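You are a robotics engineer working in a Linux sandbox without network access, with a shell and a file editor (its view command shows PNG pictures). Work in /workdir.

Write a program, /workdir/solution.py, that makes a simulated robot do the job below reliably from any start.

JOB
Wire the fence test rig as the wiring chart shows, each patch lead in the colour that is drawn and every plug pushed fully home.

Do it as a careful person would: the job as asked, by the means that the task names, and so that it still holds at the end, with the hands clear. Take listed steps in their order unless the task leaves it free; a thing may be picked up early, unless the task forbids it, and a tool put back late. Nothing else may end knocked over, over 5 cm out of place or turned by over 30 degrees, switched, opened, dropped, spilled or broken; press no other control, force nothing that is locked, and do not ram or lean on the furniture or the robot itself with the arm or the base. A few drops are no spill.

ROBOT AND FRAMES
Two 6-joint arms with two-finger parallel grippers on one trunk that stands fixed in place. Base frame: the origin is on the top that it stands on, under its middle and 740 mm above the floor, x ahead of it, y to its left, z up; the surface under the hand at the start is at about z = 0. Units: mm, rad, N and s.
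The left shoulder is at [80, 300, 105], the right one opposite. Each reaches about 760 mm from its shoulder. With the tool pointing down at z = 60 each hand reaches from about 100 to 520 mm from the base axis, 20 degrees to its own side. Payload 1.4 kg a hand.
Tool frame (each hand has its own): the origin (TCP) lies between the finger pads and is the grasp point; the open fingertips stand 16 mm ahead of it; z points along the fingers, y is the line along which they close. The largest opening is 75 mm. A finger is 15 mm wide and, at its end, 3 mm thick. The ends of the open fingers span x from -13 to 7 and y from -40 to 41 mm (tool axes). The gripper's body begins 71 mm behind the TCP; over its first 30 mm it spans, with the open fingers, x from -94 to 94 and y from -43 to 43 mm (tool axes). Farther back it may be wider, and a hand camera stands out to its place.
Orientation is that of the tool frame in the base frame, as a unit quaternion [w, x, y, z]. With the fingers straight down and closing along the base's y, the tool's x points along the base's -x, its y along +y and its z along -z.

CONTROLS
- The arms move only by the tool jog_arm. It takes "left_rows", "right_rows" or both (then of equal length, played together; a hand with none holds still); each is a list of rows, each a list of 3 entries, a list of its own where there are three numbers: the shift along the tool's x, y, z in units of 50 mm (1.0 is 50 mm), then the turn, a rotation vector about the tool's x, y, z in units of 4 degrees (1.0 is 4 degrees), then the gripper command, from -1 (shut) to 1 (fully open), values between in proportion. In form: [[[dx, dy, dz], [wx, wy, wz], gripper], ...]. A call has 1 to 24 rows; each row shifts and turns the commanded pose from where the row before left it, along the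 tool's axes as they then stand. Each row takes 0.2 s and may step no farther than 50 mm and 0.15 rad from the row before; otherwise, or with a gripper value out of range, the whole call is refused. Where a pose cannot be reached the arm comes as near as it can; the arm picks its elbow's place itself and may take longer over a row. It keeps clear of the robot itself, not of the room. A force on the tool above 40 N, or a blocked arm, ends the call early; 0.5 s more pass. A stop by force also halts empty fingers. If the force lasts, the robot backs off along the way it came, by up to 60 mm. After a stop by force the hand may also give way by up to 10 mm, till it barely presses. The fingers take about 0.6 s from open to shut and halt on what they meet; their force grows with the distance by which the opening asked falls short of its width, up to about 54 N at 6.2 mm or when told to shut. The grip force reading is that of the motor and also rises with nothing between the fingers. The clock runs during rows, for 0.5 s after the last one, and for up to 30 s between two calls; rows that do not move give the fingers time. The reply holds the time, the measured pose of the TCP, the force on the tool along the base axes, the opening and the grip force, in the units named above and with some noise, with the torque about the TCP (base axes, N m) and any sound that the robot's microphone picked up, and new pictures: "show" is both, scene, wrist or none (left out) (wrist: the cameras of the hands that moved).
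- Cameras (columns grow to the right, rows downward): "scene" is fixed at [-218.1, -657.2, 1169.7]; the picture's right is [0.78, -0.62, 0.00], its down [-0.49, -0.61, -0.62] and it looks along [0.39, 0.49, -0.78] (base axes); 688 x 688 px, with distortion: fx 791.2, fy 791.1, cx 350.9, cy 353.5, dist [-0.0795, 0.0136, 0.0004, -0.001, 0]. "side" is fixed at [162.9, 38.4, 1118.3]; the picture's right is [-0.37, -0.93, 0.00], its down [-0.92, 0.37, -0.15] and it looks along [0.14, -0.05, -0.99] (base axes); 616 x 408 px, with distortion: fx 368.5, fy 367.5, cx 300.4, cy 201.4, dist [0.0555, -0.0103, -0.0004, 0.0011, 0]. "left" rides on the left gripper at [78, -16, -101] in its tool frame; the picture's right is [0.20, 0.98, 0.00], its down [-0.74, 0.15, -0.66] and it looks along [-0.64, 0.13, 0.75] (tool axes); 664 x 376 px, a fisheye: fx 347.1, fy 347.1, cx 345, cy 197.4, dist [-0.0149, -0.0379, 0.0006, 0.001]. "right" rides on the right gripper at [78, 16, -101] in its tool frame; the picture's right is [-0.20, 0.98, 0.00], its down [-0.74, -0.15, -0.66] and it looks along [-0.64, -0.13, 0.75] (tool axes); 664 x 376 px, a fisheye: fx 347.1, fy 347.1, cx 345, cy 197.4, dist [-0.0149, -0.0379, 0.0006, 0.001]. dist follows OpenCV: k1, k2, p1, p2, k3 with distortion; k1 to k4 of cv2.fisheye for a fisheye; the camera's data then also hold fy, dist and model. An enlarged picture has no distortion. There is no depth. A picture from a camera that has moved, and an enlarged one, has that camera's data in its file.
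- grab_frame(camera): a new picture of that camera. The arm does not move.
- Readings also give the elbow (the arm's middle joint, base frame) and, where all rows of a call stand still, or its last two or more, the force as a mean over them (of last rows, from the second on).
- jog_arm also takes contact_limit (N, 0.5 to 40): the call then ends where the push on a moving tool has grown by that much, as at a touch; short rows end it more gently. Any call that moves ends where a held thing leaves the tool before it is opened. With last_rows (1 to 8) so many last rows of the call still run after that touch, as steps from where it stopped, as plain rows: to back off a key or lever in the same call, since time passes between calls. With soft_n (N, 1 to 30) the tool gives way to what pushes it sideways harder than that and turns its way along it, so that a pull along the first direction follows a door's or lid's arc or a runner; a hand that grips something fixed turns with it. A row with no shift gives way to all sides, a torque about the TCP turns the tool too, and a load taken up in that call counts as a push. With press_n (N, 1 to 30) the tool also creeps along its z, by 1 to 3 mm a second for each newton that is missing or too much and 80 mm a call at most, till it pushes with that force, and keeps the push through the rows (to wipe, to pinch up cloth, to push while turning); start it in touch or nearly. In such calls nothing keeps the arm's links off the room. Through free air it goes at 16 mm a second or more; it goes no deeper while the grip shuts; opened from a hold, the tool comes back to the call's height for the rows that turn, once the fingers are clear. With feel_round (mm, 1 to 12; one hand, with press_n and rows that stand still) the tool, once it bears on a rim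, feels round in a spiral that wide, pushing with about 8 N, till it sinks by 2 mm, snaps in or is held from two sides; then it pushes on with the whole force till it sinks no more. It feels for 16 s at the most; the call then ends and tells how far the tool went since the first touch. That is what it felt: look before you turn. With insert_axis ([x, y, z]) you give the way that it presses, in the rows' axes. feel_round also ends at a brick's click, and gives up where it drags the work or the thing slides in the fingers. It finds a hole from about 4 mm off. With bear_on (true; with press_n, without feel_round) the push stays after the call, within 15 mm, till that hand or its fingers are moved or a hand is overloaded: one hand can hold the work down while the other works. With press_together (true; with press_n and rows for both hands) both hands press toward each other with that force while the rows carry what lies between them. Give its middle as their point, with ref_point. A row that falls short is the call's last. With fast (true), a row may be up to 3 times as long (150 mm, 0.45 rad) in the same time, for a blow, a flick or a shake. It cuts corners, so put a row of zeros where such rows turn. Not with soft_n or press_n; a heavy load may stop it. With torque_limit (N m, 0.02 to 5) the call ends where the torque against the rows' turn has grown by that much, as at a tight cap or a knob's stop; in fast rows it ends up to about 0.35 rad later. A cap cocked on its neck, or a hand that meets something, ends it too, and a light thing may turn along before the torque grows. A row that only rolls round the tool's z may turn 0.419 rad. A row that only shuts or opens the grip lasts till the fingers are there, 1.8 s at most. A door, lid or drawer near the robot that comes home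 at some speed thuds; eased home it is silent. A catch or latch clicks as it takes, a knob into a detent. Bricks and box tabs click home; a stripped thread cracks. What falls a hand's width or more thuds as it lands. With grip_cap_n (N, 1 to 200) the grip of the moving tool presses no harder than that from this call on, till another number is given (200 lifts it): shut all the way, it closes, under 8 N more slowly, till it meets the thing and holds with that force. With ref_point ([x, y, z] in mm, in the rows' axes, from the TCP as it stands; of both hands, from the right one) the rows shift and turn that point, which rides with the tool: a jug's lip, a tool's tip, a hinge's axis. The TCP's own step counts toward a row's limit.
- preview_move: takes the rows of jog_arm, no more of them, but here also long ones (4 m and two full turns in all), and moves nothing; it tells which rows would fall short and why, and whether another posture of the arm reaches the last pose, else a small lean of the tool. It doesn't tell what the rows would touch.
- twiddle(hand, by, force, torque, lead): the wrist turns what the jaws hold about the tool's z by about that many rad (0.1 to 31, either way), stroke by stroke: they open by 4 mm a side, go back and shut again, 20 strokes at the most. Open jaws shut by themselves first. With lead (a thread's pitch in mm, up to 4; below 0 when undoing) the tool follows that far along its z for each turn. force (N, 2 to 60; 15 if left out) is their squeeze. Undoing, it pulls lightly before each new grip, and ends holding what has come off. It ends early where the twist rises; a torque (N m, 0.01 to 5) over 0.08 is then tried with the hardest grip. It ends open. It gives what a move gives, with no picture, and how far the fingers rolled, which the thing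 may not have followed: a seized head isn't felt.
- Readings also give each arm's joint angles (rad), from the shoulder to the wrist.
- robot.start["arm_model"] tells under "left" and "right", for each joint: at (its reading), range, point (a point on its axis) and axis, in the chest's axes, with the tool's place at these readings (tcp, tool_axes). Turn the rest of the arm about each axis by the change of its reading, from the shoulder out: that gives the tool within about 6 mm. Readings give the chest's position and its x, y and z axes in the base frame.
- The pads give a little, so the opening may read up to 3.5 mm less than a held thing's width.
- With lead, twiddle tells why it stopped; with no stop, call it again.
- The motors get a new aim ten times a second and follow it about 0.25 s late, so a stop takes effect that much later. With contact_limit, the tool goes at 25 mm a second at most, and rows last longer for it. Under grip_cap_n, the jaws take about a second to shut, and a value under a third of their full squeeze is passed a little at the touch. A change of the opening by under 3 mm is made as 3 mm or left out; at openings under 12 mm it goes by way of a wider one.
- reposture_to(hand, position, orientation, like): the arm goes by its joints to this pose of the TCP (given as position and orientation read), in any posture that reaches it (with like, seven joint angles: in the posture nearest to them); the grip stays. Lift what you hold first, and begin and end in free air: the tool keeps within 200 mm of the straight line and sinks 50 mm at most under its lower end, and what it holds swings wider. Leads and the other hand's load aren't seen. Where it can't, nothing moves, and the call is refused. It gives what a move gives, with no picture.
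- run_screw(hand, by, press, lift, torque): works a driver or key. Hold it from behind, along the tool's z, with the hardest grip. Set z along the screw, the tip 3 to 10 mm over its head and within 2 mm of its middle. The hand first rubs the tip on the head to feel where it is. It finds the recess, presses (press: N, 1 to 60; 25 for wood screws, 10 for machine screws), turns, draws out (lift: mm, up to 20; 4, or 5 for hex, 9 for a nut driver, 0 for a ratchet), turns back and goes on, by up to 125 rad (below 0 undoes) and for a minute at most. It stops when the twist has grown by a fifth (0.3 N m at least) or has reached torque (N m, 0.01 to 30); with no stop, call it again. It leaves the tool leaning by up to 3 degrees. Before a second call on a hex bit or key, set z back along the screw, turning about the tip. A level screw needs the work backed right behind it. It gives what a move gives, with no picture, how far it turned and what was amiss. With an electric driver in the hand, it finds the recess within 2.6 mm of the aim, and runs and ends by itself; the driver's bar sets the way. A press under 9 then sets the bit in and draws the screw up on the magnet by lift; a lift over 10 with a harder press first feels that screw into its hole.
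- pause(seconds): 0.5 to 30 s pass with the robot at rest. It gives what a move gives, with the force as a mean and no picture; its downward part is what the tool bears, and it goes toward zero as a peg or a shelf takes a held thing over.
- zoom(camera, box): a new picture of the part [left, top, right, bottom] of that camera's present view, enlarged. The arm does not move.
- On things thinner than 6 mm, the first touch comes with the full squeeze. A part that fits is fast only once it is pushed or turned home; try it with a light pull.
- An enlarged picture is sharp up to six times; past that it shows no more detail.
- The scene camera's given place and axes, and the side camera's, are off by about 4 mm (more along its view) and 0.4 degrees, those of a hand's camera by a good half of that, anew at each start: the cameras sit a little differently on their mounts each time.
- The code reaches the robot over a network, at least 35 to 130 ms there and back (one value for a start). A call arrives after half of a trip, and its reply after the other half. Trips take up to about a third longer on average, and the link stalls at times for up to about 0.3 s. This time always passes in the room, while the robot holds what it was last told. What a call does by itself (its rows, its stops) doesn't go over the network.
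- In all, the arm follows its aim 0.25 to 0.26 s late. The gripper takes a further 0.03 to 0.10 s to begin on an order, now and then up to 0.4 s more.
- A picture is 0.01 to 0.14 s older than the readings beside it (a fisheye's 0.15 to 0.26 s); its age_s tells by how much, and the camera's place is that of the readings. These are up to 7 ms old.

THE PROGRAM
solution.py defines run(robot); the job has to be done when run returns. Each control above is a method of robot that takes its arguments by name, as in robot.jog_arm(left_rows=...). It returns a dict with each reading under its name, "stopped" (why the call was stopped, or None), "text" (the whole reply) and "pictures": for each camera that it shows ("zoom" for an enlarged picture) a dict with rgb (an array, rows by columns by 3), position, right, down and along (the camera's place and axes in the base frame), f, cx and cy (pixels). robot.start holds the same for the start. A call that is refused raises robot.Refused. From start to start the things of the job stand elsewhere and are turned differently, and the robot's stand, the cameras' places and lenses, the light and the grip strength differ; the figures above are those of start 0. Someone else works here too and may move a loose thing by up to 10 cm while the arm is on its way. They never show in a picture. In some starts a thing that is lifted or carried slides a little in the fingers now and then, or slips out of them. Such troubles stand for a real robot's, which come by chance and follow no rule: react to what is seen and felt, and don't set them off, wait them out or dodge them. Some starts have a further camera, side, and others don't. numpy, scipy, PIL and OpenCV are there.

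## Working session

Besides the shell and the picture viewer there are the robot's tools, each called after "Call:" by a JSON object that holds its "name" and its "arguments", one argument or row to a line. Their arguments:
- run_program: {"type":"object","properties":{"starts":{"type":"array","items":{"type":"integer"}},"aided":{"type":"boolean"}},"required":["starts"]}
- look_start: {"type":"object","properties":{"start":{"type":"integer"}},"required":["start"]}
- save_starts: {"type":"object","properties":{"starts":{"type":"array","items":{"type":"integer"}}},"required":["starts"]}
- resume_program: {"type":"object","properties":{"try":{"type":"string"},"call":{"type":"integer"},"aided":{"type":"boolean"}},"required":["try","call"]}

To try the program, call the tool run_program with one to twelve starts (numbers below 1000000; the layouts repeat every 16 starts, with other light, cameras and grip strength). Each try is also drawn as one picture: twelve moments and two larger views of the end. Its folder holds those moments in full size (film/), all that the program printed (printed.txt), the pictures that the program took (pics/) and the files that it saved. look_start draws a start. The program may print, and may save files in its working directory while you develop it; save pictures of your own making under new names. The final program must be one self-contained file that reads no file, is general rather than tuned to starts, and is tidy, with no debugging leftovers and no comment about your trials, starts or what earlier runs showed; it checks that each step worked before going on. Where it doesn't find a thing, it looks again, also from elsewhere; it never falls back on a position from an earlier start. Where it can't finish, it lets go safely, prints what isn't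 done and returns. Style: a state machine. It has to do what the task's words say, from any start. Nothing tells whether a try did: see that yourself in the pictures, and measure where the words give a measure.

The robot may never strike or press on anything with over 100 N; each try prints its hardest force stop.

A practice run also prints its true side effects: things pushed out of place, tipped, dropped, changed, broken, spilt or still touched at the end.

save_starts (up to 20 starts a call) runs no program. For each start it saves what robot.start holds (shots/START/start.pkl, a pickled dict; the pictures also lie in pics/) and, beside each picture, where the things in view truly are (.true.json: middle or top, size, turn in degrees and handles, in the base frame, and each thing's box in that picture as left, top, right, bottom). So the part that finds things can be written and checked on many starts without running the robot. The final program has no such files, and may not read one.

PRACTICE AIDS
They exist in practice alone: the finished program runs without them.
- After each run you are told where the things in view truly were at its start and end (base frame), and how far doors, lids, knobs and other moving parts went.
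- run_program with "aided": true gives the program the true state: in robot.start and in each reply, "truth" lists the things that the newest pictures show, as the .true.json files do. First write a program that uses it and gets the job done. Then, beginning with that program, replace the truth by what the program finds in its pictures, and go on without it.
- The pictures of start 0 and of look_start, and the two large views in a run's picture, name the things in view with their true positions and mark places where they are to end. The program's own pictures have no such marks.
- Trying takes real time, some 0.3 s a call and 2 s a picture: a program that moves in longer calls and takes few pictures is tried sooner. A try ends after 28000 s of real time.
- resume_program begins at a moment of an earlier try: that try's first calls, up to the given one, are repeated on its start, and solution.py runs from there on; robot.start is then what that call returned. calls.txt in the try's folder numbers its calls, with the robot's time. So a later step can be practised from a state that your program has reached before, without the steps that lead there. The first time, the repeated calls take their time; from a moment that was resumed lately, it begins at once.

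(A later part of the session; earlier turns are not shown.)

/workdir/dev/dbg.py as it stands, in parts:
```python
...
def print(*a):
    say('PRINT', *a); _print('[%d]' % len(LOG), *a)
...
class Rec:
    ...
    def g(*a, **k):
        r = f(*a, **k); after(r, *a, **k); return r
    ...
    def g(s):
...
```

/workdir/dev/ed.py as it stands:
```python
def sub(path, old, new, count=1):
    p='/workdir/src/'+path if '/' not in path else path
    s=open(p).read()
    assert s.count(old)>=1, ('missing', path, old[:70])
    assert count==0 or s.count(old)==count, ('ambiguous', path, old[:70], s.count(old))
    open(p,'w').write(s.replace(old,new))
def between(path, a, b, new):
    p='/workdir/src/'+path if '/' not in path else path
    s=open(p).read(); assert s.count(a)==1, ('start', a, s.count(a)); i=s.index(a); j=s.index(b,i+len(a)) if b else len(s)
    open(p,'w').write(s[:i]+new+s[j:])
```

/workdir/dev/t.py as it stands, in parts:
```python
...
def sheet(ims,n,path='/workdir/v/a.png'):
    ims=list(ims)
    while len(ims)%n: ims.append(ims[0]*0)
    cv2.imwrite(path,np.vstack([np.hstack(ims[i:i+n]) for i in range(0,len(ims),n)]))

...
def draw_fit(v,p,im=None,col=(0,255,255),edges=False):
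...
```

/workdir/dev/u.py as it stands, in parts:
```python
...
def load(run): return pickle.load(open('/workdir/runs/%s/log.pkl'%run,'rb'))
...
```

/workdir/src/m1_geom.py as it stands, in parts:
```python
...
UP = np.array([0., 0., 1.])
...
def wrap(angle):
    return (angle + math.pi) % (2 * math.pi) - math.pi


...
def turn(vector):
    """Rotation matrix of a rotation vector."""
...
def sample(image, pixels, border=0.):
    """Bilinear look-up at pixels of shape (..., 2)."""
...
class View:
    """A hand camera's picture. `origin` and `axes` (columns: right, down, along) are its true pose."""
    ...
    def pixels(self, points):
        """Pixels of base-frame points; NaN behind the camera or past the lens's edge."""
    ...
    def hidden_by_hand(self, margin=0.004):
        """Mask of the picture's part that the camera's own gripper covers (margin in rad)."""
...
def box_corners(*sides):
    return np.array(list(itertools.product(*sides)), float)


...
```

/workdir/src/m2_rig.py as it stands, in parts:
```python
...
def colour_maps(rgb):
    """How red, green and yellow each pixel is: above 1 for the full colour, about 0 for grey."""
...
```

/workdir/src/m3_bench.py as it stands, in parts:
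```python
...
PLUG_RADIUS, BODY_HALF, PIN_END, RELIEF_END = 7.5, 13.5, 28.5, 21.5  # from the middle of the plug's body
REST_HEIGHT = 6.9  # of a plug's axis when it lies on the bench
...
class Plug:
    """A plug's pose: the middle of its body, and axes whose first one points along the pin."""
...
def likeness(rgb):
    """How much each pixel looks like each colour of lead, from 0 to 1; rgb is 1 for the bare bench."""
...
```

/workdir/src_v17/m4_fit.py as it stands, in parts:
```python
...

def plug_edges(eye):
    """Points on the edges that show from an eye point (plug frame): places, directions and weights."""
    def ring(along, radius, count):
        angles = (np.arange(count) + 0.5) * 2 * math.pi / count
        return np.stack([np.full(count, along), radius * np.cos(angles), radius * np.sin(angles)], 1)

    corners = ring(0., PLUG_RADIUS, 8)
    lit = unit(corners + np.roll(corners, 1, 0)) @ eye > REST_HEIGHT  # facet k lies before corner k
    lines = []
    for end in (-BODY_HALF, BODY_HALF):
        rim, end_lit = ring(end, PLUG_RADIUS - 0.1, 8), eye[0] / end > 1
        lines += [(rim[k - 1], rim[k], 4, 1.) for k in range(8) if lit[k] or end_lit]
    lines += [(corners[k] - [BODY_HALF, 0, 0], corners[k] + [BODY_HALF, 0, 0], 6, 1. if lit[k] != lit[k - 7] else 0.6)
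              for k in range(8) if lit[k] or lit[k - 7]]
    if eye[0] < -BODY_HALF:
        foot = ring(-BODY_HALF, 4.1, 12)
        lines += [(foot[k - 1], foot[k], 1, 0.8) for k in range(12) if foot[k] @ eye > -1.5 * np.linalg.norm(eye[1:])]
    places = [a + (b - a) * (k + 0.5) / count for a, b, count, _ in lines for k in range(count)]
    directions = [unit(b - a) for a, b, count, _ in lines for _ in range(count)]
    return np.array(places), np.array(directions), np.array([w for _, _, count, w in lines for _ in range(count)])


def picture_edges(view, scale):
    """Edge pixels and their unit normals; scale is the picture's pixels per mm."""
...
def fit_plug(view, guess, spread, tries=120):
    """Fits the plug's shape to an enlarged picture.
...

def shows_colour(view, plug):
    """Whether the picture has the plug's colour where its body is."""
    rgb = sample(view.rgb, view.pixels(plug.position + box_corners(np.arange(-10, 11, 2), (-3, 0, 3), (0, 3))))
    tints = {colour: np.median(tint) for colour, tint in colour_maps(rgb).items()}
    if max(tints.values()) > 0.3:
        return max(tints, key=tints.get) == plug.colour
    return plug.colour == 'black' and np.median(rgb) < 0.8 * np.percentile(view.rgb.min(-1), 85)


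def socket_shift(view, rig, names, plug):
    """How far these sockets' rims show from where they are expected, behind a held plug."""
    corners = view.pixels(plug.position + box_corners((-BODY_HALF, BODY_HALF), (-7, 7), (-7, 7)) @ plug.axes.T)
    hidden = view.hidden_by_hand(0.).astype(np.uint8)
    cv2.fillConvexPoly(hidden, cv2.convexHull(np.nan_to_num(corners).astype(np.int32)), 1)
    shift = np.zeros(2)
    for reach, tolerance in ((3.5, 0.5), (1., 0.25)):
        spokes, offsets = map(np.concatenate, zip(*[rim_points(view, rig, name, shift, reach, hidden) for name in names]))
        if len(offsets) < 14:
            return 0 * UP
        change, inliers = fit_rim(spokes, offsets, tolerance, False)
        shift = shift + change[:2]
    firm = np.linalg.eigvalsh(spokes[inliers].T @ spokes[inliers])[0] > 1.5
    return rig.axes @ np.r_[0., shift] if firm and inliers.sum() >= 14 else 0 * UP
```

```bash
cd /workdir; for f in dev/mk.sh dev/dbg.py dev/t.py dev/ps.py dev/rp.py dev/collect.py dev/am.py dev/ed.py dev/n.sh dev/fits.py dev/pics.py dev/tops.py; do echo "## $f"; cat $f; done; ls runs | tail -20; df -h /workdir | tail -1
```

```text
## dev/mk.sh
#!/bin/bash
# usage: mk.sh [python statements appended]
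cd /workdir; cat src/m*.py dev/dbg.py > solution.py; for a in "$@"; do echo "$a" >> solution.py; done; python -m py_compile solution.py && wc -l solution.py
## dev/dbg.py


# ======== development harness (not part of the final program)
import pickle, time, traceback, os
np.set_printoptions(precision=1, suppress=True, linewidth=200)
LOG, NOTES, SNAPS = [], [], []
STOP_AFTER = 99
def say(*a):
    NOTES.append('[%d] ' % len(LOG) + ' '.join(str(x) for x in a))
_print = print
def print(*a):
    say('PRINT', *a); _print('[%d]' % len(LOG), *a)
def pack(rep):
    return dict(rep, pictures={k: dict(p, rgb=cv2.imencode('.png', np.asarray(p['rgb'], np.uint8), [cv2.IMWRITE_PNG_COMPRESSION, 1])[1].tobytes()) for k, p in (rep.get('pictures') or {}).items()})
def unpack(rep):
    return dict(rep, pictures={k: dict(p, rgb=cv2.imdecode(np.frombuffer(p['rgb'], np.uint8), 1) if isinstance(p['rgb'], bytes) else p['rgb']) for k, p in (rep.get('pictures') or {}).items()})
class Rec:
    def __init__(s, robot, replay=()):
        s.r = robot; s.Refused = robot.Refused; s.replay = list(replay); s.start = robot.start
    def __getattr__(s, name):
        def call(**kw):
            rep = unpack(s.replay.pop(0)[2]) if s.replay else getattr(s.r, name)(**kw)
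            LOG.append((name, kw, pack(rep)))
            if rep.get('stopped') or 'out of reach' in rep['text']: say('STOP', rep.get('stopped'), [k + str(v) for k, v in rep.items() if 'reach' in k])
            if rep.get('heard'): say('heard', rep['heard'])
            return rep
        return call
def top_image(job):
    b = job.bench; im = np.clip(b.rgb[..., ::-1] * 150, 0, 255).astype(np.uint8).copy(); im[b.quality == 0] = (70, 30, 70)
    P = lambda p: tuple(int(round(x)) for x in Bench.cell(np.asarray(p)[:2]))
    for n in SOCKETS: cv2.circle(im, P(job.rig.socket(n)), 5, (255, 255, 255), -1 if n in job.cell.filled else 1)
    for l in job.leads:
        for p in (l.path if l.path is not None else [])[::2]: cv2.circle(im, P(p), 1, (255, 255, 255), -1)
        for k in l.loose: cv2.putText(im, 'LR'[k], P(l.ends[k].at(34)), 0, 0.4, (255, 255, 255), 1)
    for c in COLOURS:
        for p in b.plugs(c): cv2.arrowedLine(im, P(p.position), P(p.at(28)), (255, 255, 0), 1)
    m = job.move
    if m: cv2.arrowedLine(im, P(m.plug.position), P(job.rig.socket(m.socket) if m.spot is None else m.spot.position), (0, 255, 255), 1, tipLength=0.05)
    if m and m.landing: cv2.polylines(im, [np.array([P(p) for p in m.landing.path])], False, (0, 255, 255), 1)
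    cv2.putText(im, 'move %d call %d' % (job.moves, len(LOG)), (5, 20), 0, 0.6, (255, 255, 255), 1)
    return im
def draw_fit(v, p):
    im = np.clip(v.rgb[..., ::-1], 0, 255).astype(np.uint8).copy()
    pl, _, _ = plug_edges((v.origin - p.position) @ p.axes)
    for x in v.pixels(p.position + pl @ p.axes.T):
        if np.isfinite(x).all(): cv2.circle(im, (int(x[0] * 16), int(x[1] * 16)), 28, (255, 255, 0), -1, cv2.LINE_AA, 4)
    im = im[::-1, ::-1].copy(); cv2.putText(im, '%d %s %.2f' % (len(LOG), CUR[0], p.score), (5, 30), 0, 1.0, (0, 255, 255), 2)
    return im
CUR = ['']
def wrapf(owner, name, after):
    f = owner[name] if isinstance(owner, dict) else getattr(owner, name)
    def g(*a, **k):
        r = f(*a, **k); after(r, *a, **k); return r
    if isinstance(owner, dict): owner[name] = g
    else: setattr(owner, name, g)
def _fit(p, v, g, *a, **k):
    say('  fit %.2f' % p.score, p.colour, p.position, 'moved', (p.position - g.position) @ g.axes, np.degrees(turn_vector(g.axes.T @ p.axes)), 'in hand', (p.position - v.tcp) @ v.tool @ tool_axes(0, PLUGGING_TILT).T)
    cv2.imwrite('fit_%04d.jpg' % len(LOG), draw_fit(v, p))
wrapf(globals(), 'fit_plug', _fit)
wrapf(globals(), 'socket_shift', lambda r, *a: say('  ring', r))
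wrapf(Arm, 'settle', lambda r, s, p, rot: say('  settle err', s.pose[0] - p, 'fric', s.friction * 1000))
wrapf(Arm, 'slide', lambda r, s, p, rot, *a: say('  slide err', s.pose[0] - p, np.degrees(turn_vector(s.pose[1] @ rot.T)), 'tipz %.1f' % (s.pose[0] + s.pose[1] @ FINGERTIP)[2]))
wrapf(Arm, 'grip', lambda r, s, o: say('  grip', o, s.width, s.cell.reply[s.hand + '_grip_force']))
wrapf(Job, 'push', lambda r, s, *a: say('  push', a[0], s.tip(), s.cell.reply.get(s.arm.hand + '_mean force')))
def _state(name):
    f = getattr(Job, name)
    def g(s):
        CUR[0] = name; t0 = time.process_time(); n0 = len(LOG)
        if name == 'survey' and s.moves >= STOP_AFTER: f(s); s.move = None; cv2.imwrite('top_end.jpg', top_image(s)); return State.FINISH
        r = f(s); extra = ''
        if name == 'choose':
            m = s.move if r in (State.INSPECT, State.TUG) else None; s.move, keep = m, s.move
            cv2.imwrite('top_%04d.jpg' % len(LOG), top_image(s)); s.move = keep
            if m: extra = 'MOVE %d: %s %s end %d u=%.0f hd=%.0f -> %s %s' % (s.moves, m.grip.hand, m.lead.colour, m.end, s.rig.along(m.plug.position), np.degrees(m.plug.heading), m.socket, '' if m.spot is None else '%s u=%.0f d=%.0f hd=%.0f tilt %.1f %s' % ('RELAY' if m.flight else 'TUG' if m.piece else 'shift', s.rig.along(m.spot.position), -s.rig.to_rig(m.spot.position)[0], np.degrees(m.spot.heading), m.grip.tilt, m.grip.backward))
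        if name in ('calibrate', 'finish') and s.calibration.rig:
            for h in HANDS:
                a = s.calibration.values[s.calibration._part(h)]; say('  ', h, np.degrees(a[:6]), np.degrees(a[6:9]), a[9:12], np.degrees(a[12:15]), a[15:])
            extra = str(s.calibration.values[-3:] * [1, 1, 57.3]) + ' tips %d posts %d sightings %s' % (len(s.calibration.fingertips), len(s.posts), [len(x[0]) for x in s.calibration.sightings.values()])
        if name in ('aim', 'seek') and s.arm.held is not None and s.hole is not None: extra = 'tip %s' % s.tip()
        say(name, '->', r.name, 't=%.0f cpu=%.1f calls=%d' % (s.cell.reply['time'], time.process_time() - t0, len(LOG) - n0), extra)
        return r
    setattr(Job, name, g)
for _s in State:
    if _s is not State.DONE: _state(_s.name.lower())
REPLAY = None
def run(robot):
    t0 = time.time(); replay = []; start = robot.start
    if REPLAY:
        old = pickle.load(open('/workdir/runs/%s/log.pkl' % REPLAY[0], 'rb')); start = old[0]; replay = old[1][:REPLAY[1]]
    rec = Rec(robot, replay); rec.start = start
    try:
        job = Job(rec); job.run()
    except Exception:
        print(traceback.format_exc()[-1500:])
    finally:
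        say('real %.0f s' % (time.time() - t0))
        open('notes.txt', 'w').write('\n'.join(NOTES) + '\n')
        pickle.dump((start, LOG), open('log.pkl', 'wb'))
## dev/t.py
import sys,pickle,glob,time
import numpy as np
np.set_printoptions(precision=2, suppress=True, linewidth=190)
for f in sorted(glob.glob('/workdir/src/m*.py')): exec(compile(open(f).read(),f,'exec'))
def load_views(run, st=None):
    L=pickle.load(open(run+'/log.pkl','rb'))
    if st is None: st=L[0][1]
    cal=Calibration(st); V=[]; last=st
    for t,r in L:
        if t=='start': continue
        if 'left_position' in r: last=r
        for k,c in (r.get('pictures') or {}).items():
            if c['position'][2]>500: continue
            h=min(HANDS,key=lambda h:abs(np.linalg.norm(np.array(c['position'])-last[h+'_position'])-129)+0.01*np.linalg.norm(np.array(c['position'])-last[h+'_position']-orientation(last,h)@cal.mounts[h][0])*100)
            v=View(c,h,{k:read_joints(last,k,cal.chains[k]) for k in HANDS},last[h+'_gripper_width']); v.tag=t; v.truth=r.get('truth'); V.append(cal.place(v))
    return st,cal,V
def bgr(v): return np.clip(v.rgb[...,::-1],0,255).astype(np.uint8).copy()
def sheet(ims,n,path='/workdir/v/a.png'):
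    ims=list(ims)
    while len(ims)%n: ims.append(ims[0]*0)
    cv2.imwrite(path,np.vstack([np.hstack(ims[i:i+n]) for i in range(0,len(ims),n)]))

def calib(cal,V):
    for v in V: cal.note(v,find_controller(v))
    cal.guess_rig(); cal.solve(1.5)
    for reach in (10,5,2):
        cal.sightings={}
        for v in V: cal.note(cal.place(v),measure_sockets(v,cal.rig,reach))
        m=cal.solve()
    for v in V: cal.place(v)
    return m
def showcal(cal):
    for h in HANDS:
        a=cal.values[cal._part(h)]; print('  ',h,np.degrees(a[:6]),np.degrees(a[6:9]),a[9:12],np.degrees(a[12:15]),a[15:])
    print('  rig',cal.rig.origin,np.degrees(cal.rig.heading))
def top_image(b,plugs=(),leads=()):
    im=np.clip(b.rgb[...,::-1]*150,0,255).astype(np.uint8).copy(); im[b.quality==0]=(60,0,60)
    P=lambda p: tuple(int(round(x)) for x in Bench.cell(np.asarray(p)[:2]))
    for l in leads:
        for p in l: cv2.circle(im,P(p),1,(255,255,255),-1)
    for p in plugs:
        cv2.arrowedLine(im,P(p.position),P(p.position+30*level(p.heading)),(255,255,0),1); cv2.putText(im,'%.2f'%p.score,P(p.position+[38,12,0]),0,0.35,(255,255,255),1)
    return im
def draw_fit(v,p,im=None,col=(0,255,255),edges=False):
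    im=bgr(v) if im is None else im
    if edges:
        e,_=picture_edges(v,v.focal[0]/np.linalg.norm(p.position-v.origin)); e=e.astype(int); im[e[:,1],e[:,0]]=(255,128,0)
    pl,_,_=plug_edges((v.origin-p.position)@p.axes)
    for x in v.pixels(p.position+pl@p.axes.T):
        if np.isfinite(x).all(): cv2.circle(im,(int(x[0]*16),int(x[1]*16)),36,col,-1,cv2.LINE_AA,4)
    x=v.pixels(p.at(PIN_END))
    if np.isfinite(x).all(): cv2.drawMarker(im,(int(x[0]),int(x[1])),(0,255,0),cv2.MARKER_CROSS,14,1)
    cv2.putText(im,'%.2f'%p.score,(5,22),0,0.8,(0,255,255),2)
    return im
## dev/ps.py
"""planner dry run with ideal outcomes"""
exec(open('/workdir/dev/t.py').read())
TINT={'red':(1.5,.25,.25),'black':(.3,.3,.3),'green':(.3,.95,.4),'yellow':(1.7,1.4,.15)}
def setup(s):
    class R: start=pickle.load(open('/workdir/shots/%d/start.pkl'%s,'rb'))
    d=pickle.load(open('/workdir/dev/first%d.pkl'%s,'rb')); cell=Cell(R); cal=cell.calibration; cal.values[-3:]=d['values'][-3:]; cal.rig=Rig(*d['values'][-3:])
    b=Bench(cal,cell.filled); h,w=d['quality'].shape; o=(slice(160,None),slice(32,32+1344)) if h==512 else (slice(None),)*2
    b.rgb[o]=d['rgb']; b.quality[o]=d['quality']; b.maps=likeness(b.rgb); b.sighted=[(q,Plug(c,p,a,sc)) for q,c,p,a,sc in d['sighted']]
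    return cell,b,Planner(cell,b)
P=lambda p: tuple(int(round(x)) for x in Bench.cell(np.asarray(p)[:2]))
def draw(b,rig,stack):
    b.rgb[:]=1; b.quality[:]=1
    for l in stack:
        cv2.polylines(b.rgb,[np.array([P(p) for p in l.path])],False,TINT[l.colour],4)
        for k in l.loose: cv2.fillConvexPoly(b.rgb,np.array([P(p) for p in l.ends[k].around((-13,13),(-7,7))[[0,1,3,2]]]),TINT[l.colour])
    b.maps=likeness(b.rgb)
def image(b,rig,txt):
    im=np.clip(b.rgb[...,::-1]*150,0,255).astype(np.uint8).copy()
    for lo,hi in BOXES: cv2.polylines(im,[np.array([P(p) for p in rig.to_base(box_corners((lo[0],hi[0]),(lo[1],hi[1]),(0,)))[[0,1,3,2]]])],True,(255,255,255),2)
    cv2.polylines(im,[np.array([P(p) for p in rig.to_base(box_corners((-540,330),(-935,265),(0,)))[[0,1,3,2]]])],True,(0,0,0),2)
    for y in (300,-300): cv2.circle(im,P((80,y)),45,(0,0,0),2)
    cv2.putText(im,txt,(300,40),0,1.3,(255,255,255),2); return im
def dry(s,noise=0.,seed=0):
    rng=np.random.default_rng(seed)
    cell,b,pl=setup(s); rig=cell.calibration.rig
    leads=[l for c in COLOURS for l in find_leads(b,c,[])]
    name={l:'%s%d'%(l.colour[0].upper() if l.colour!='black' else 'K',rig.along(l.ends[0].position)+25) for l in leads}
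    cov={l:pl.covers(l,leads) for l in leads}
    print('start',s,'covers',{name[l]:{name.get(o):len(p) for o,p in c.items()} for l,c in cov.items() if c})
    stack=sorted(leads,key=lambda l:-sum(map(len,cov[l].values()))); out=[]; ims=[]; t0=time.process_time(); n=0
    while len(cell.filled)<16 and n<45:
        n+=1; m=pl.choose([l for l in stack if l.loose])
        if m is None: out.append('NONE'); ims.append(image(b,rig,'none')); break
        l=m.lead
        if m.socket:
            wire=next(w for w in CHART if m.socket in w)
            if len(l.loose)==2:
                l.ends=pl.aftermath(l,m.end,wire).ends; o=l.ends[1-m.end]; a,c=end_point(rig,m.socket),o.at(-21.)
                t=np.linspace(0,1,60)[:,None]; l.path=((1-t)**3*c+3*(1-t)**2*t*o.at(-150.)+3*(1-t)*t*t*(a-190*rig.axes[:,0])+t**3*a)[:,:2]
                out.append('%s>W%d'%(name[l],CHART.index(wire)+1))
            else: l.ends[m.end]=m.socket; l.path=arch(rig,wire)[:,:2]
            cell.filled.append(m.socket); pl.laid.clear()
        elif m.flight:
            mid=(m.landing.ends[0].position+m.landing.ends[1].position)/2
            new=resting(l.colour,mid+rng.normal(size=3)*noise,m.spot.heading+rng.normal()*noise/70)
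            l.ends=new.ends; l.path=np.linspace(new.path[:-1],new.path[1:],6,endpoint=False).transpose(1,0,2).reshape(-1,2); pl.laid.append(l.ends[0].position)
            out.append('[%s %s u%.0f d%.0f h%.0f]'%(name[l],m.grip.hand[0],rig.along(mid),-rig.to_rig(mid)[0],math.degrees(m.spot.heading-rig.heading)))
        else: l.ends[m.end]=Plug(l.colour,m.spot.position,m.spot.axes); out.append('(shift %s)'%name[l]); pl.laid.append(m.spot.position)
        stack.remove(l); stack.append(l); draw(b,rig,stack)
        if m.flight: ims.append(image(b,rig,'%d: %s'%(s,out[-1])))
    print('  ',n,'moves cpu %.0f:'%(time.process_time()-t0),' '.join(out)); return ims
if __name__=='__main__':
    ims=[]
    for s in sys.argv[2:]: ims+=dry(int(s),float(sys.argv[1]))
    sheet([cv2.resize(i,None,fx=0.42,fy=0.42,interpolation=cv2.INTER_AREA) for i in ims[:18]],3,'/workdir/v/a%s.jpg'%sys.argv[2])
## dev/rp.py
"""offline replay: job = replay('015_start7', n) runs the try's own solution.py on its log up to call n"""
import sys,pickle,time,numpy as np,os
class End(Exception): pass
class Dead:
    class Refused(Exception): pass
    start=None
    def __getattr__(s,n):
        def f(**k): raise End((n,k))
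        return f
def replay(run,n,src=None,quiet=True):
    G=sys.modules['__main__'].__dict__
    code=open(src or '/workdir/runs/%s/solution.py'%run).read()
    os.makedirs('/tmp/rp',exist_ok=True); os.chdir('/tmp/rp')
    exec(compile(code,'sol','exec'),G)
    st,L=pickle.load(open('/workdir/runs/%s/log.pkl'%run,'rb'))
    rec=G['Rec'](Dead(),L[:n]); rec.start=st
    job=G['Job'](rec); G['job']=job
    if 'hook' in G: G['hook']()
    try: job.run()
    except End as e: pass
    os.chdir('/workdir')
    return job
## dev/collect.py
"""collect.py RUN : replays a try and stores the inspect views and the moves"""
import sys; sys.path.insert(0,'/workdir/dev')
exec(open('/workdir/dev/rp.py').read())
FITS,MOVES=[],[]
def P(p): return p if isinstance(p,str) else (p.colour,p.position.copy(),p.axes.copy(),p.score)
def hook():
    G=globals()
    def after(p,v,g,*a,**k):
        d=dict(v.__dict__); d['rgb']=v.rgb.astype(np.uint8)
        FITS.append(dict(n=len(LOG),state=CUR[0],view=d if CUR[0] in ('inspect','check','reseat') else None,guess=P(g),result=P(p),rig=job.calibration.values[-3:].copy(),filled=list(job.cell.filled)))
    wrapf(G,'fit_plug',after)
    def chosen(r,s):
        if r in (State.INSPECT,State.TUG):
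            m=s.move
            MOVES.append(dict(n=len(LOG),rig=s.calibration.values[-3:].copy(),filled=list(s.cell.filled),leads=[(l.colour,[P(e) for e in l.ends],l.path) for l in s.leads],lead=s.leads.index(m.lead),end=m.end,socket=m.socket,spot=m.spot and P(m.spot),landing=m.landing and [P(e) for e in m.landing.ends],grip=(m.grip.hand,m.grip.tilt,m.grip.backward),tug=m.piece is not None))
    wrapf(Job,'choose',chosen)
run=sys.argv[1]; name=run
t0=time.time(); job=replay(run,10**6)
pickle.dump((FITS,MOVES),open('/workdir/dev/data_%s.pkl'%name,'wb')); sys.stderr.write('%s %d %d %.0f\n'%(name,len(FITS),len(MOVES),time.time()-t0))
## dev/am.py
exec(open('/workdir/dev/t.py').read())
np.set_printoptions(precision=0,suppress=True,linewidth=200)
rows=[];land=[]
for f in sorted(glob.glob('/workdir/dev/data_%s*.pkl'%sys.argv[1])):
    F,M=pickle.load(open(f,'rb'))
    for a,b in zip(M,M[1:]):
        rig=Rig(*a['rig']); col,ends,_=a['leads'][a['lead']]
        loc=lambda e:(rig.along(e[1]),-rig.to_rig(e[1])[0],math.degrees(wrap(math.atan2(e[2][1,0],e[2][0,0])-rig.heading)))
        if a['socket'] and a['socket'] in b['filled'] and not any(isinstance(e,str) for e in ends):
            nxt=[l for l in b['leads'] if a['socket'] in [e for e in l[1] if isinstance(e,str)]]
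            if not nxt: continue
            o2=[e for e in nxt[0][1] if not isinstance(e,str)][0]; way=2*a['end']-1
            p,o,o2=np.array(loc(ends[a['end']])),np.array(loc(ends[1-a['end']])),np.array(loc(o2)); su=SOCKETS[a['socket']][0]
            fl=np.array([way,1,way])
            rows.append(np.r_[way*(su-p[0]),p[1],way*p[2],way*(su-o[0]),o[1],way*o[2],(o2-o)[:2]*fl[:2],way*o2[2]])
        if a['landing']:
            e=a['end']; want=[np.array(loc(x)) for x in a['landing']]
            c=[l for l in b['leads'] if l[0]==col and not any(isinstance(x,str) for x in l[1])]
            if not c: continue
            got=min(([np.array(loc(x)) for x in l[1]][::s] for l in c for s in (1,-1)),key=lambda g:np.linalg.norm((g[e]-want[e])[:2]))
            way=1-2*e
            land.append((f[-10:-4],a['n'],a['grip'][0][0],a['grip'][1],e,want[e],got[e]-want[e],(got[1-e]-want[1-e])*[way,1,way]))
rows=np.array(rows); print('outward,depth,hd | second: lateral to socket, depth, hd | shift(toward socket), ddepth, new hd'); print(rows[np.argsort(rows[:,0])])
print('held error | free error (outward, depth, hd)')
for l in land: print(*l[:3],'%.1f'%l[3],*l[4:])
## dev/ed.py
def sub(path, old, new, count=1):
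    p='/workdir/src/'+path if '/' not in path else path
    s=open(p).read()
    assert s.count(old)>=1, ('missing', path, old[:70])
    assert count==0 or s.count(old)==count, ('ambiguous', path, old[:70], s.count(old))
    open(p,'w').write(s.replace(old,new))
def between(path, a, b, new):
    p='/workdir/src/'+path if '/' not in path else path
    s=open(p).read(); assert s.count(a)==1, ('start', a, s.count(a)); i=s.index(a); j=s.index(b,i+len(a)) if b else len(s)
    open(p,'w').write(s[:i]+new+s[j:])
## dev/n.sh
#!/bin/bash
# brief notes
grep -h "MOVE\|PRINT\|STOP\|real \|press ->\|seek -> AIM\|aim -> [ALR]\|release -> P" /workdir/runs/$1/notes.txt | grep -v "press -> RELEASE" | sed 's/choose -> INSPECT //; s/cpu=[0-9.]* calls=[0-9]* //; s/; the commanded pose is now the measured one//' | grep -v "out of reach\|survey: the" | cut -c1-150
## dev/fits.py
import sys,cv2,numpy as np
ims=[]
for a in sys.argv[3:]:
    r,n=a.split(':'); im=cv2.imread('/workdir/runs/%s/fit_%04d.jpg'%(r,int(n))); s=int(sys.argv[2]); im=cv2.resize(im,(s,s),interpolation=cv2.INTER_AREA); cv2.putText(im,r,(5,s-8),0,0.6,(0,255,255),2); ims.append(im)
n=int(sys.argv[1])
while len(ims)%n: ims.append(ims[0]*0)
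cv2.imwrite('/workdir/v/b.jpg',np.vstack([np.hstack(ims[i:i+n]) for i in range(0,len(ims),n)]),[cv2.IMWRITE_JPEG_QUALITY,90])
## dev/pics.py
"""pics.py RUN a b ncols width : the pictures in the log between two calls"""
import sys,pickle,cv2,numpy as np
st,L=pickle.load(open('/workdir/runs/%s/log.pkl'%sys.argv[1],'rb')); a,b,n,w=map(int,sys.argv[2:6]); ims=[]
for k,(name,kw,rep) in enumerate(L):
    if a<=k+1<=b:
        for c,p in rep['pictures'].items():
            im=cv2.imdecode(np.frombuffer(p['rgb'],np.uint8),1)[::-1,::-1,::-1]; h=w*2//3; s=min(w/im.shape[1],h/im.shape[0]); im=cv2.resize(im,None,fx=s,fy=s,interpolation=cv2.INTER_AREA)
            o=np.zeros((h,w,3),np.uint8); o[:im.shape[0],:im.shape[1]]=im[:h,:w]; cv2.putText(o,'%d %s'%(k+1,c),(5,20),0,0.6,(0,255,255),2); ims.append(o)
while len(ims)%n: ims.append(ims[0]*0)
cv2.imwrite('/workdir/v/b.jpg',np.vstack([np.hstack(ims[i:i+n]) for i in range(0,len(ims),n)]),[cv2.IMWRITE_JPEG_QUALITY,90]); print(len(ims))
## dev/tops.py
import sys,glob,cv2,numpy as np
run=sys.argv[1]; a,b=int(sys.argv[2]),int(sys.argv[3]); x0,x1=(int(sys.argv[4]),int(sys.argv[5])) if len(sys.argv)>4 else (0,1408)
r0,r1=(int(sys.argv[6]),int(sys.argv[7])) if len(sys.argv)>6 else (180,672)
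sc=float(sys.argv[8]) if len(sys.argv)>8 else 0.64
fs=[f for f in sorted(glob.glob('/workdir/runs/%s/top_*.jpg'%run)) if f[-8:-4].isdigit() and a<=int(f[-8:-4])<=b]
ims=[]
for f in fs:
    im=cv2.imread(f); t=im[5:28,:190].copy(); im=im[r0:r1,x0:x1].copy(); im[:23,:190]=t; ims.append(cv2.resize(im,None,fx=sc,fy=sc,interpolation=cv2.INTER_AREA))
n=max(1,int(1810//((x1-x0)*sc)))
while len(ims)%n: ims.append(ims[0]*0)
cv2.imwrite('/workdir/v/a.jpg',np.vstack([np.hstack(ims[i:i+n]) for i in range(0,len(ims),n)]),[cv2.IMWRITE_JPEG_QUALITY,90]); print(len(fs))
015_start0
015_start11
015_start3
015_start7
016_start0
017_start0
017_start1
017_start11
017_start2
017_start3
017_start4
017_start5
017_start7
018_start2
019_start0
019_start1
019_start2
019_start4
019_start5
019_start7
/dev/vda        252G  5.1G   77G   7% /
```

```bash
cd /workdir; python dev/fits.py 5 360 019_start0:551 019_start0:625 019_start0:705 019_start0:813 019_start0:911 019_start1:568 019_start1:641 019_start2:448 019_start2:616 019_start4:447 019_start5:417 019_start5:437 2>&1 | tail -1; for s in 0 1 2 4 5 7; do echo "== $s"; grep -h "fit " runs/019_start$s/notes.txt | awk '$3<0.62' | cut -c1-150; done
```

```text
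== 0
[397]   fit 0.57 red [ 219.2 -139.3    9.4] moved [ 4.4 -2.9  2.5] [0.7 6.  1.7] in hand [ 14.8  -3.3 -32.7]
[551]   fit 0.32 red [288.8 149.2   5.2] moved [-3.9 -0.8 -1.7] [-4.8 -2.7  6.3] in hand [  6.9  -0.  -38.7]
[625]   fit 0.52 red [181.4 480.1   4.7] moved [-9.6 -0.7 -2.2] [-1.9 -1.7 -0. ] in hand [ 21.2  -0.1 -33.7]
[705]   fit 0.53 black [301.9 169.5   9.2] moved [ 1.3 -0.4  2.3] [-0.7  1.4 -0.2] in hand [ 12.3  -0.9 -32.8]
[813]   fit 0.42 black [297.  141.    8.8] moved [ 1.4 -7.2  1.9] [ 9.1 -2.  -2.9] in hand [ 12.9  -7.5 -36.3]
[911]   fit 0.37 black [302.9 152.3  11.2] moved [2.9 6.4 4.3] [-1.3 -1.3 -0.9] in hand [ 13.    7.  -34.4]
== 1
[568]   fit 0.47 black [365.  136.2   6.4] moved [ 1.5  1.9 -0.5] [ 3.2 -3.4  3.4] in hand [ 12.1   1.2 -37.9]
[578]   fit 0.33 black [359.8 158.1   7.4] moved [-0.2  1.   0.5] [15.5 -1.  -5.9] in hand [ 11.    1.5 -35.9]
[588]   fit 0.33 black [360.4 157.7   6.9] moved [ 1.5 -1.2 -0. ] [15.3 -1.1 -5.4] in hand [ 12.8  -1.2 -37.1]
[598]   fit 0.32 black [356.1 151.5   6.9] moved [ 2.  -7.4 -0. ] [ 8.7 -1.6  3. ] in hand [ 12.9  -6.7 -37.8]
[641]   fit 0.36 black [344.1 161.4  11.1] moved [ 1.8 -4.   4.2] [ 4.4 -0.5 -0.6] in hand [ 15.2  -1.  -31. ]
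[651]   fit 0.37 black [338.3 164.4   6.8] moved [-0.3 -8.  -0.1] [-3.1  1.8  4.1] in hand [ 10.3  -8.9 -38. ]
[661]   fit 0.41 black [338.6 167.1   4.6] moved [-1.7 -6.3 -2.3] [6.5 4.1 3.9] in hand [  9.3  -5.3 -38.9]
[671]   fit 0.36 black [339.7 163.9   7.5] moved [ 1.3 -7.7  0.6] [2.1 0.  3.3] in hand [ 14.5  -6.7 -33.8]
[681]   fit 0.35 black [338.7 167.8   5.3] moved [-2.2 -5.4 -1.6] [3.  3.2 6.5] in hand [  8.1  -4.6 -39.2]
[691]   fit 0.36 black [338.4 167.2   4.9] moved [-2.1 -5.5 -2. ] [-2.1  3.4  5.6] in hand [  9.8  -5.8 -38.4]
== 2
[278]   fit 0.59 black [437.7 123.4  35.1] moved [-2.1  0.8  1. ] [-6.6  0.7  0.5] in hand [  7.9   0.8 -12.6]
[448]   fit 0.52 black [345.4 111.    7. ] moved [1.2 0.2 0.1] [-8.7 -2.5 -0.3] in hand [ 10.9   2.  -36.3]
[599]   fit 0.55 red [436.7 158.7  37.7] moved [-0.7  0.8  3.2] [-9.5  1.8  0.2] in hand [  8.4   0.8 -11.3]
[616]   fit 0.39 red [329.   37.6   7.3] moved [-3.6 -4.2  0.4] [ 0.2 -0.7  5. ] in hand [  7.3  -6.2 -36.6]
== 4
[447]   fit 0.35 black [319.3  58.1   7.3] moved [-3.3  2.3  0.4] [ 6.1  1.2 -5.3] in hand [  5.1   1.1 -37.2]
[455]   fit 0.56 black [325.3  63.1   9.5] moved [-0.1 -0.2  2.6] [-3.2  0.2  0.7] in hand [ 12.7   0.7 -33.1]
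== 5
[417]   fit 0.54 red [353.2  93.7   9.4] moved [-0.  -0.2  2.5] [ 4.9 -1.4 -0.4] in hand [ 11.8  -0.2 -33.2]
[427]   fit 0.51 red [353.6  94.    8.5] moved [ 0.2 -0.   1.6] [ 5.2  1.6 -0.1] in hand [ 10.    2.1 -34.9]
[437]   fit 0.53 red [352.3  93.8   9.3] moved [-1.2 -0.3  2.4] [ 5.   1.2 -0.6] in hand [ 11.8  -1.8 -33.2]
== 7
```

View /workdir/v/b.jpg

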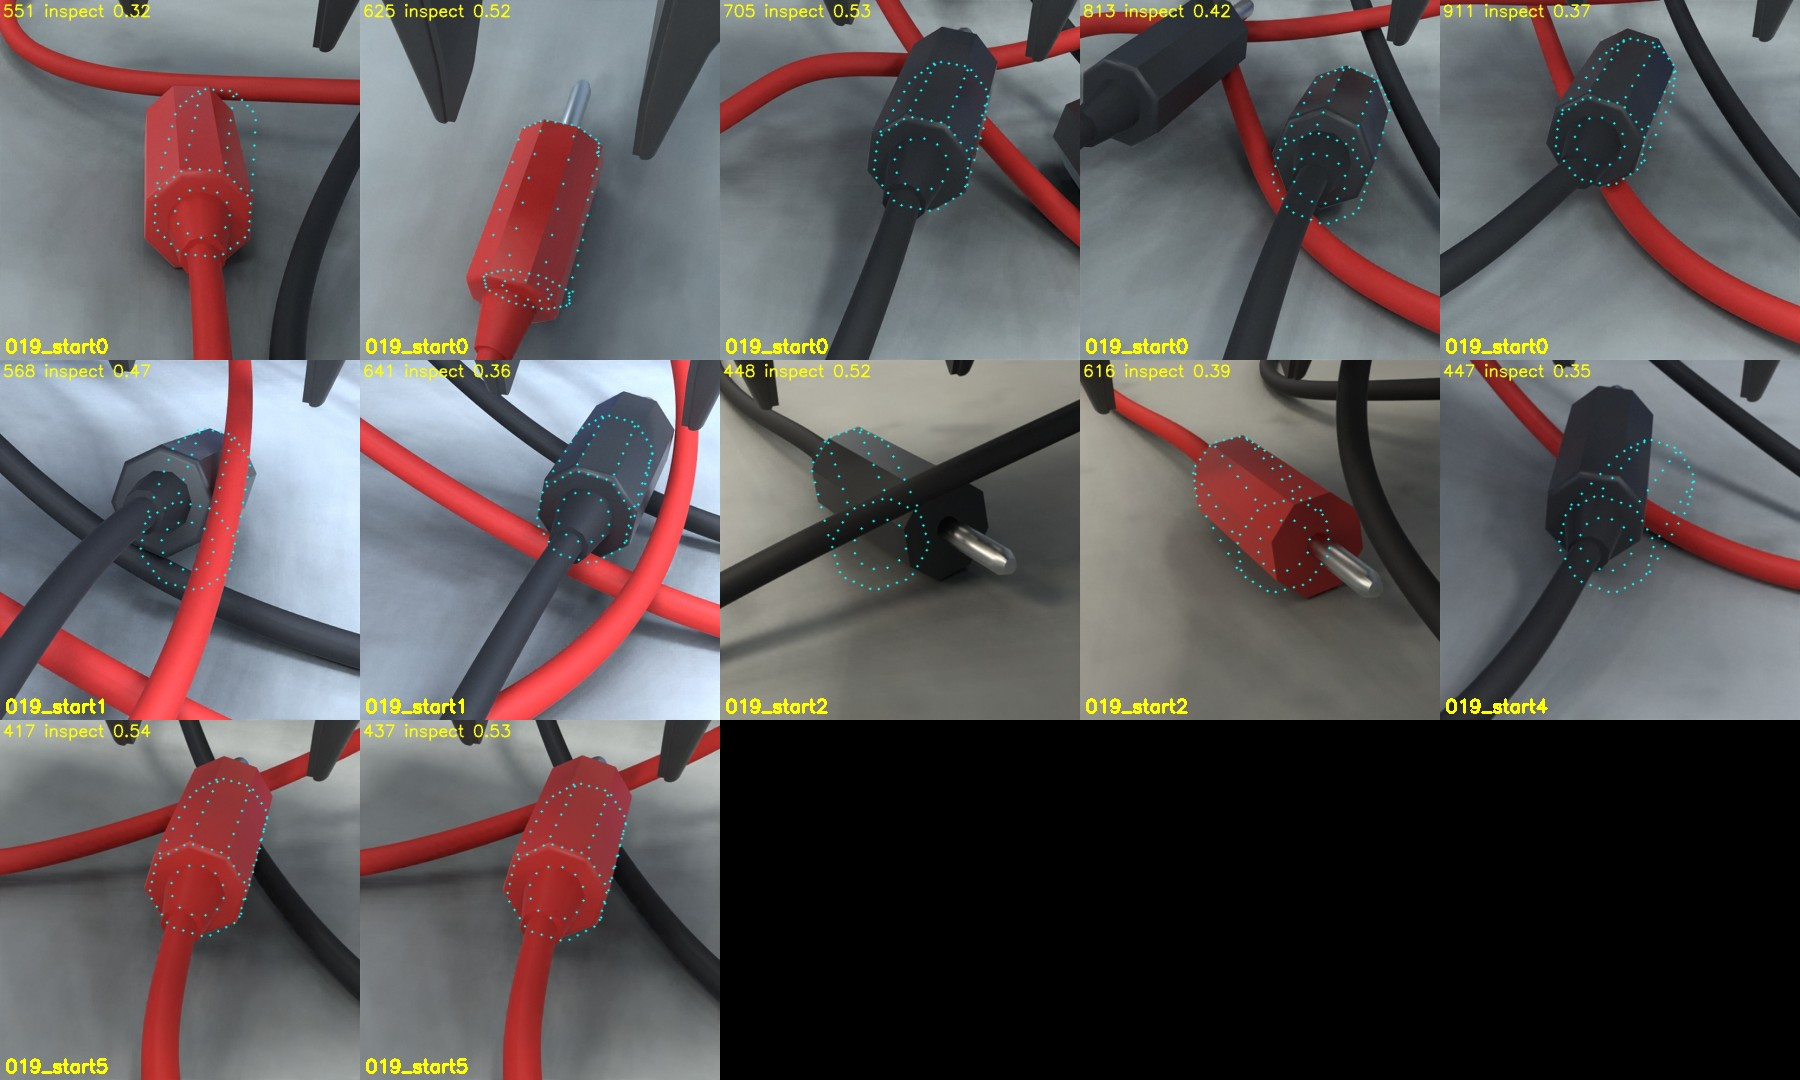

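```bash
cd /workdir; cp -r src src_v19; cat > /tmp/e.py <<'EOF'
exec(open('/workdir/dev/ed.py').read())
between('m4_fit.py','def shows_colour','def socket_shift','''def search_plug(view, guess, cell=0.7, reach=24):
    """Fits a plug that may lie well off the guess: turned, reversed or tipped up on a cable.

    The shape is first tried in many poses, each at all shifts in the picture of up to `reach` cells of `cell` mm.
    """
    scale = view.focal[0] / np.linalg.norm(guess.position - view.origin)
    (edges, normals), step, border = picture_edges(view, scale), scale * cell, 2 * reach + 1
    colour = cv2.resize(own_colour(view, guess.colour), None, fx=1 / step, fy=1 / step, interpolation=cv2.INTER_AREA)
    maps, angles = [], np.arctan2(normals[:, 1], normals[:, 0])
    for k in range(12):  # nearness to the edges of each direction
        blank = np.ones(colour.shape, np.uint8)
        columns, rows = np.minimum(edges[np.abs(wrap(2 * angles - k * math.pi / 6)) < 0.55] // step,
                                   np.array(colour.shape[::-1]) - 1).astype(int).T
        blank[rows, columns] = 0
        maps.append(np.exp(-0.5 * (cv2.distanceTransform(blank, cv2.DIST_L2, 3) * cell / 0.9) ** 2))
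    maps = np.pad(maps + [colour], ((0, 0), (border, border), (border, border)))
    windows = np.lib.stride_tricks.sliding_window_view(maps, (border, border), (1, 2))
    core, trials = box_corners((-11, -6, 0, 6, 11), (-4, 4), (-4, 4)), []
    shifts = box_corners(*[np.arange(-reach, reach + 1) * cell] * 2)[:, ::-1] @ view.axes[:, :2].T
    for yaw, pitch, roll, size in itertools.product(np.arange(-0.84, 0.85, 0.14), np.arange(-0.7, 0.71, 0.14),
                                                    (0., 0.39), (0.86, 0.93, 1., 1.07)):
        axes = turn(UP * (guess.heading + yaw)) @ turn([0., pitch, 0.]) @ turn([roll, 0., 0.])
        position = view.origin + (guess.position - view.origin) * size
        places, directions, weights = plug_edges((view.origin - position) @ axes, False)
        at, ahead = [view.pixels(position + points @ axes.T) for points in (np.vstack([places, core]), places + directions)]
        way = ahead - at[:len(places)]
        layers = np.r_[np.round(np.arctan2(way[:, 0], -way[:, 1]) * 12 / math.pi) % 12, [12] * len(core)]
        columns, rows = np.clip(np.nan_to_num(at) // step + reach + 1, 0, np.array(windows.shape[2:0:-1]) - 1).astype(int).T
        weights = np.r_[weights / weights.sum(), [0.5 / len(core)] * len(core)]
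        merits = weights @ windows[np.nan_to_num(layers).astype(int), rows, columns].reshape(len(weights), -1)
        middles = position + shifts * size
        merits -= unlikeliness(guess, middles, axes)
        trials.append((merits.max(), Plug(guess.colour, middles[merits.argmax()], axes)))
    fits = [fit_plug(view, facing(view, plug), (3., 1., 1., 0.2, 0.06, 0.06), 24)
            for _, plug in sorted(trials, key=lambda trial: -trial[0])[:10]]
    return max(fits, key=lambda plug: plug.score - unlikeliness(guess, plug.position, plug.axes))


def unlikeliness(guess, middle, axes):
    """What speaks against a lying plug's pose: its way from the guess, and an end that floats or is sunk."""
    lowest = middle[..., 2] - BODY_HALF * abs(axes[2, 0]) - REST_HEIGHT
    return (0.05 * (((middle - guess.position)[..., :2] / 14.) ** 2).sum(-1)
            + 0.05 * (np.minimum(lowest + 2., 0.) / 3.) ** 2 + 0.05 * (np.maximum(lowest, 0.) / 12.) ** 2)


def own_colour(view, colour):
    """How much each pixel of a close view has that colour of lead, from 0 to 1."""
    return likeness(view.rgb / np.percentile(view.rgb.min(-1), 80))[colour] * ~view.hidden_by_hand(0.)


def facing(view, plug):
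    """The plug, reversed if the end that is nearer to the camera shows otherwise: bare pin or coloured cable."""
    near = np.sign((view.origin - plug.position) @ plug.axes[:, 0])
    points = plug.position + box_corners(near * np.arange(19., 27., 1.), (-0.8, 0., 0.8), (0.,)) @ plug.axes.T
    cable = sample(own_colour(view, plug.colour).astype(np.float32), view.pixels(points), 0.5).mean() > 0.7
    return plug if cable == (near < 0) else Plug(plug.colour, plug.position, plug.axes * [-1, -1, 1], plug.score)


def shows_colour(view, plug):
    """Whether the picture has the plug's colour where its body is."""
    rgb = sample(view.rgb, view.pixels(plug.position + box_corners(np.arange(-10, 11, 2), (-3, 0, 3), (0, 3))))
    tints = {colour: np.median(tint) for colour, tint in colour_maps(rgb).items()}
    if max(tints.values()) > 0.3:
        return max(tints, key=tints.get) == plug.colour
    return plug.colour == 'black' and np.median(rgb) < 0.8 * np.percentile(view.rgb.min(-1), 85)


''')
sub('m4_fit.py','def plug_edges(eye):','def plug_edges(eye, relief=True):')
sub('m4_fit.py','    if eye[0] < -BODY_HALF:','    if relief and eye[0] < -BODY_HALF:')
EOF
python /tmp/e.py
cat > dev/w1.py <<'EOF'
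exec(open('/workdir/dev/t.py').read())
def mk(d):
    v=View.__new__(View); v.__dict__.update(d); v.rgb=d['rgb'].astype(np.float32); return v
ims=[]
for s in (0,1,2,4,5,7):
    F,M=pickle.load(open('/workdir/dev/data_019_start%d.pkl'%s,'rb'))
    for f in F:
        if f['state']=='inspect' and f['result'][3]<0.62 and f['n'] not in (588,661,671,681,427):
            v=mk(f['view']); g=Plug(*f['guess']); t=time.time(); p=search_plug(v,g)
            print(s,f['n'],'%.2f -> %.2f'%(f['result'][3],p.score),(p.position-g.position)@g.axes,'yaw %.0f pitch %.0f'%(np.degrees(wrap(p.heading-g.heading)),np.degrees(np.arcsin(p.axes[2,0]))),'%.1fs'%(time.time()-t))
            ims.append(cv2.resize(draw_fit(v,p)[::-1,::-1],(300,300),interpolation=cv2.INTER_AREA))
sheet(ims,6,'/workdir/v/b.jpg')
EOF
python dev/w1.py
```

```text
0 118 0.62 -> 0.92 [10.62 -1.65  1.31] yaw -2 pitch -0 6.5s
0 397 0.57 -> 0.80 [ 3.01 -3.41  5.66] yaw 1 pitch -0 6.1s
0 551 0.32 -> 0.91 [-16.98  -0.     4.11] yaw 15 pitch 0 4.7s
0 625 0.52 -> 0.80 [-13.21  -0.58   3.36] yaw -6 pitch 2 7.3s
0 705 0.53 -> 0.89 [-8.62 -1.23  9.6 ] yaw -1 pitch 9 6.2s
0 813 0.42 -> 0.82 [-0.24 -6.97  4.14] yaw -1 pitch -6 6.2s
0 911 0.37 -> 0.90 [-2.23  6.43  7.16] yaw 0 pitch 3 5.2s
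1 568 0.47 -> 0.72 [-7.64  5.26  4.84] yaw 4 pitch -18 4.9s
1 578 0.33 -> 0.80 [ 7.9  -9.61  6.28] yaw -3 pitch -15 3.3s
1 598 0.32 -> 0.82 [  6.01 -10.58   5.02] yaw -2 pitch -24 4.8s
1 641 0.36 -> 0.74 [-1.93 -6.    8.62] yaw -6 pitch 9 5.0s
1 651 0.37 -> 0.85 [-0.13 -8.03  9.17] yaw -7 pitch 8 5.1s
1 691 0.36 -> 0.82 [ 0.46 -7.35  8.76] yaw -7 pitch 8 5.3s
2 448 0.52 -> 0.82 [-8.08 -3.43  4.37] yaw -158 pitch -1 7.9s
2 616 0.39 -> 0.95 [-12.58  -5.04   4.  ] yaw -166 pitch -0 8.2s
4 447 0.35 -> 0.85 [-7.6   6.96  8.45] yaw 9 pitch 8 9.9s
4 455 0.56 -> 0.91 [-7.59 -1.05  8.22] yaw -180 pitch -8 7.0s
5 417 0.54 -> 0.86 [-7.59 -0.89  7.93] yaw -1 pitch 8 9.6s
5 437 0.53 -> 0.84 [-7.66 -0.55  7.95] yaw -0 pitch 8 8.1s
```

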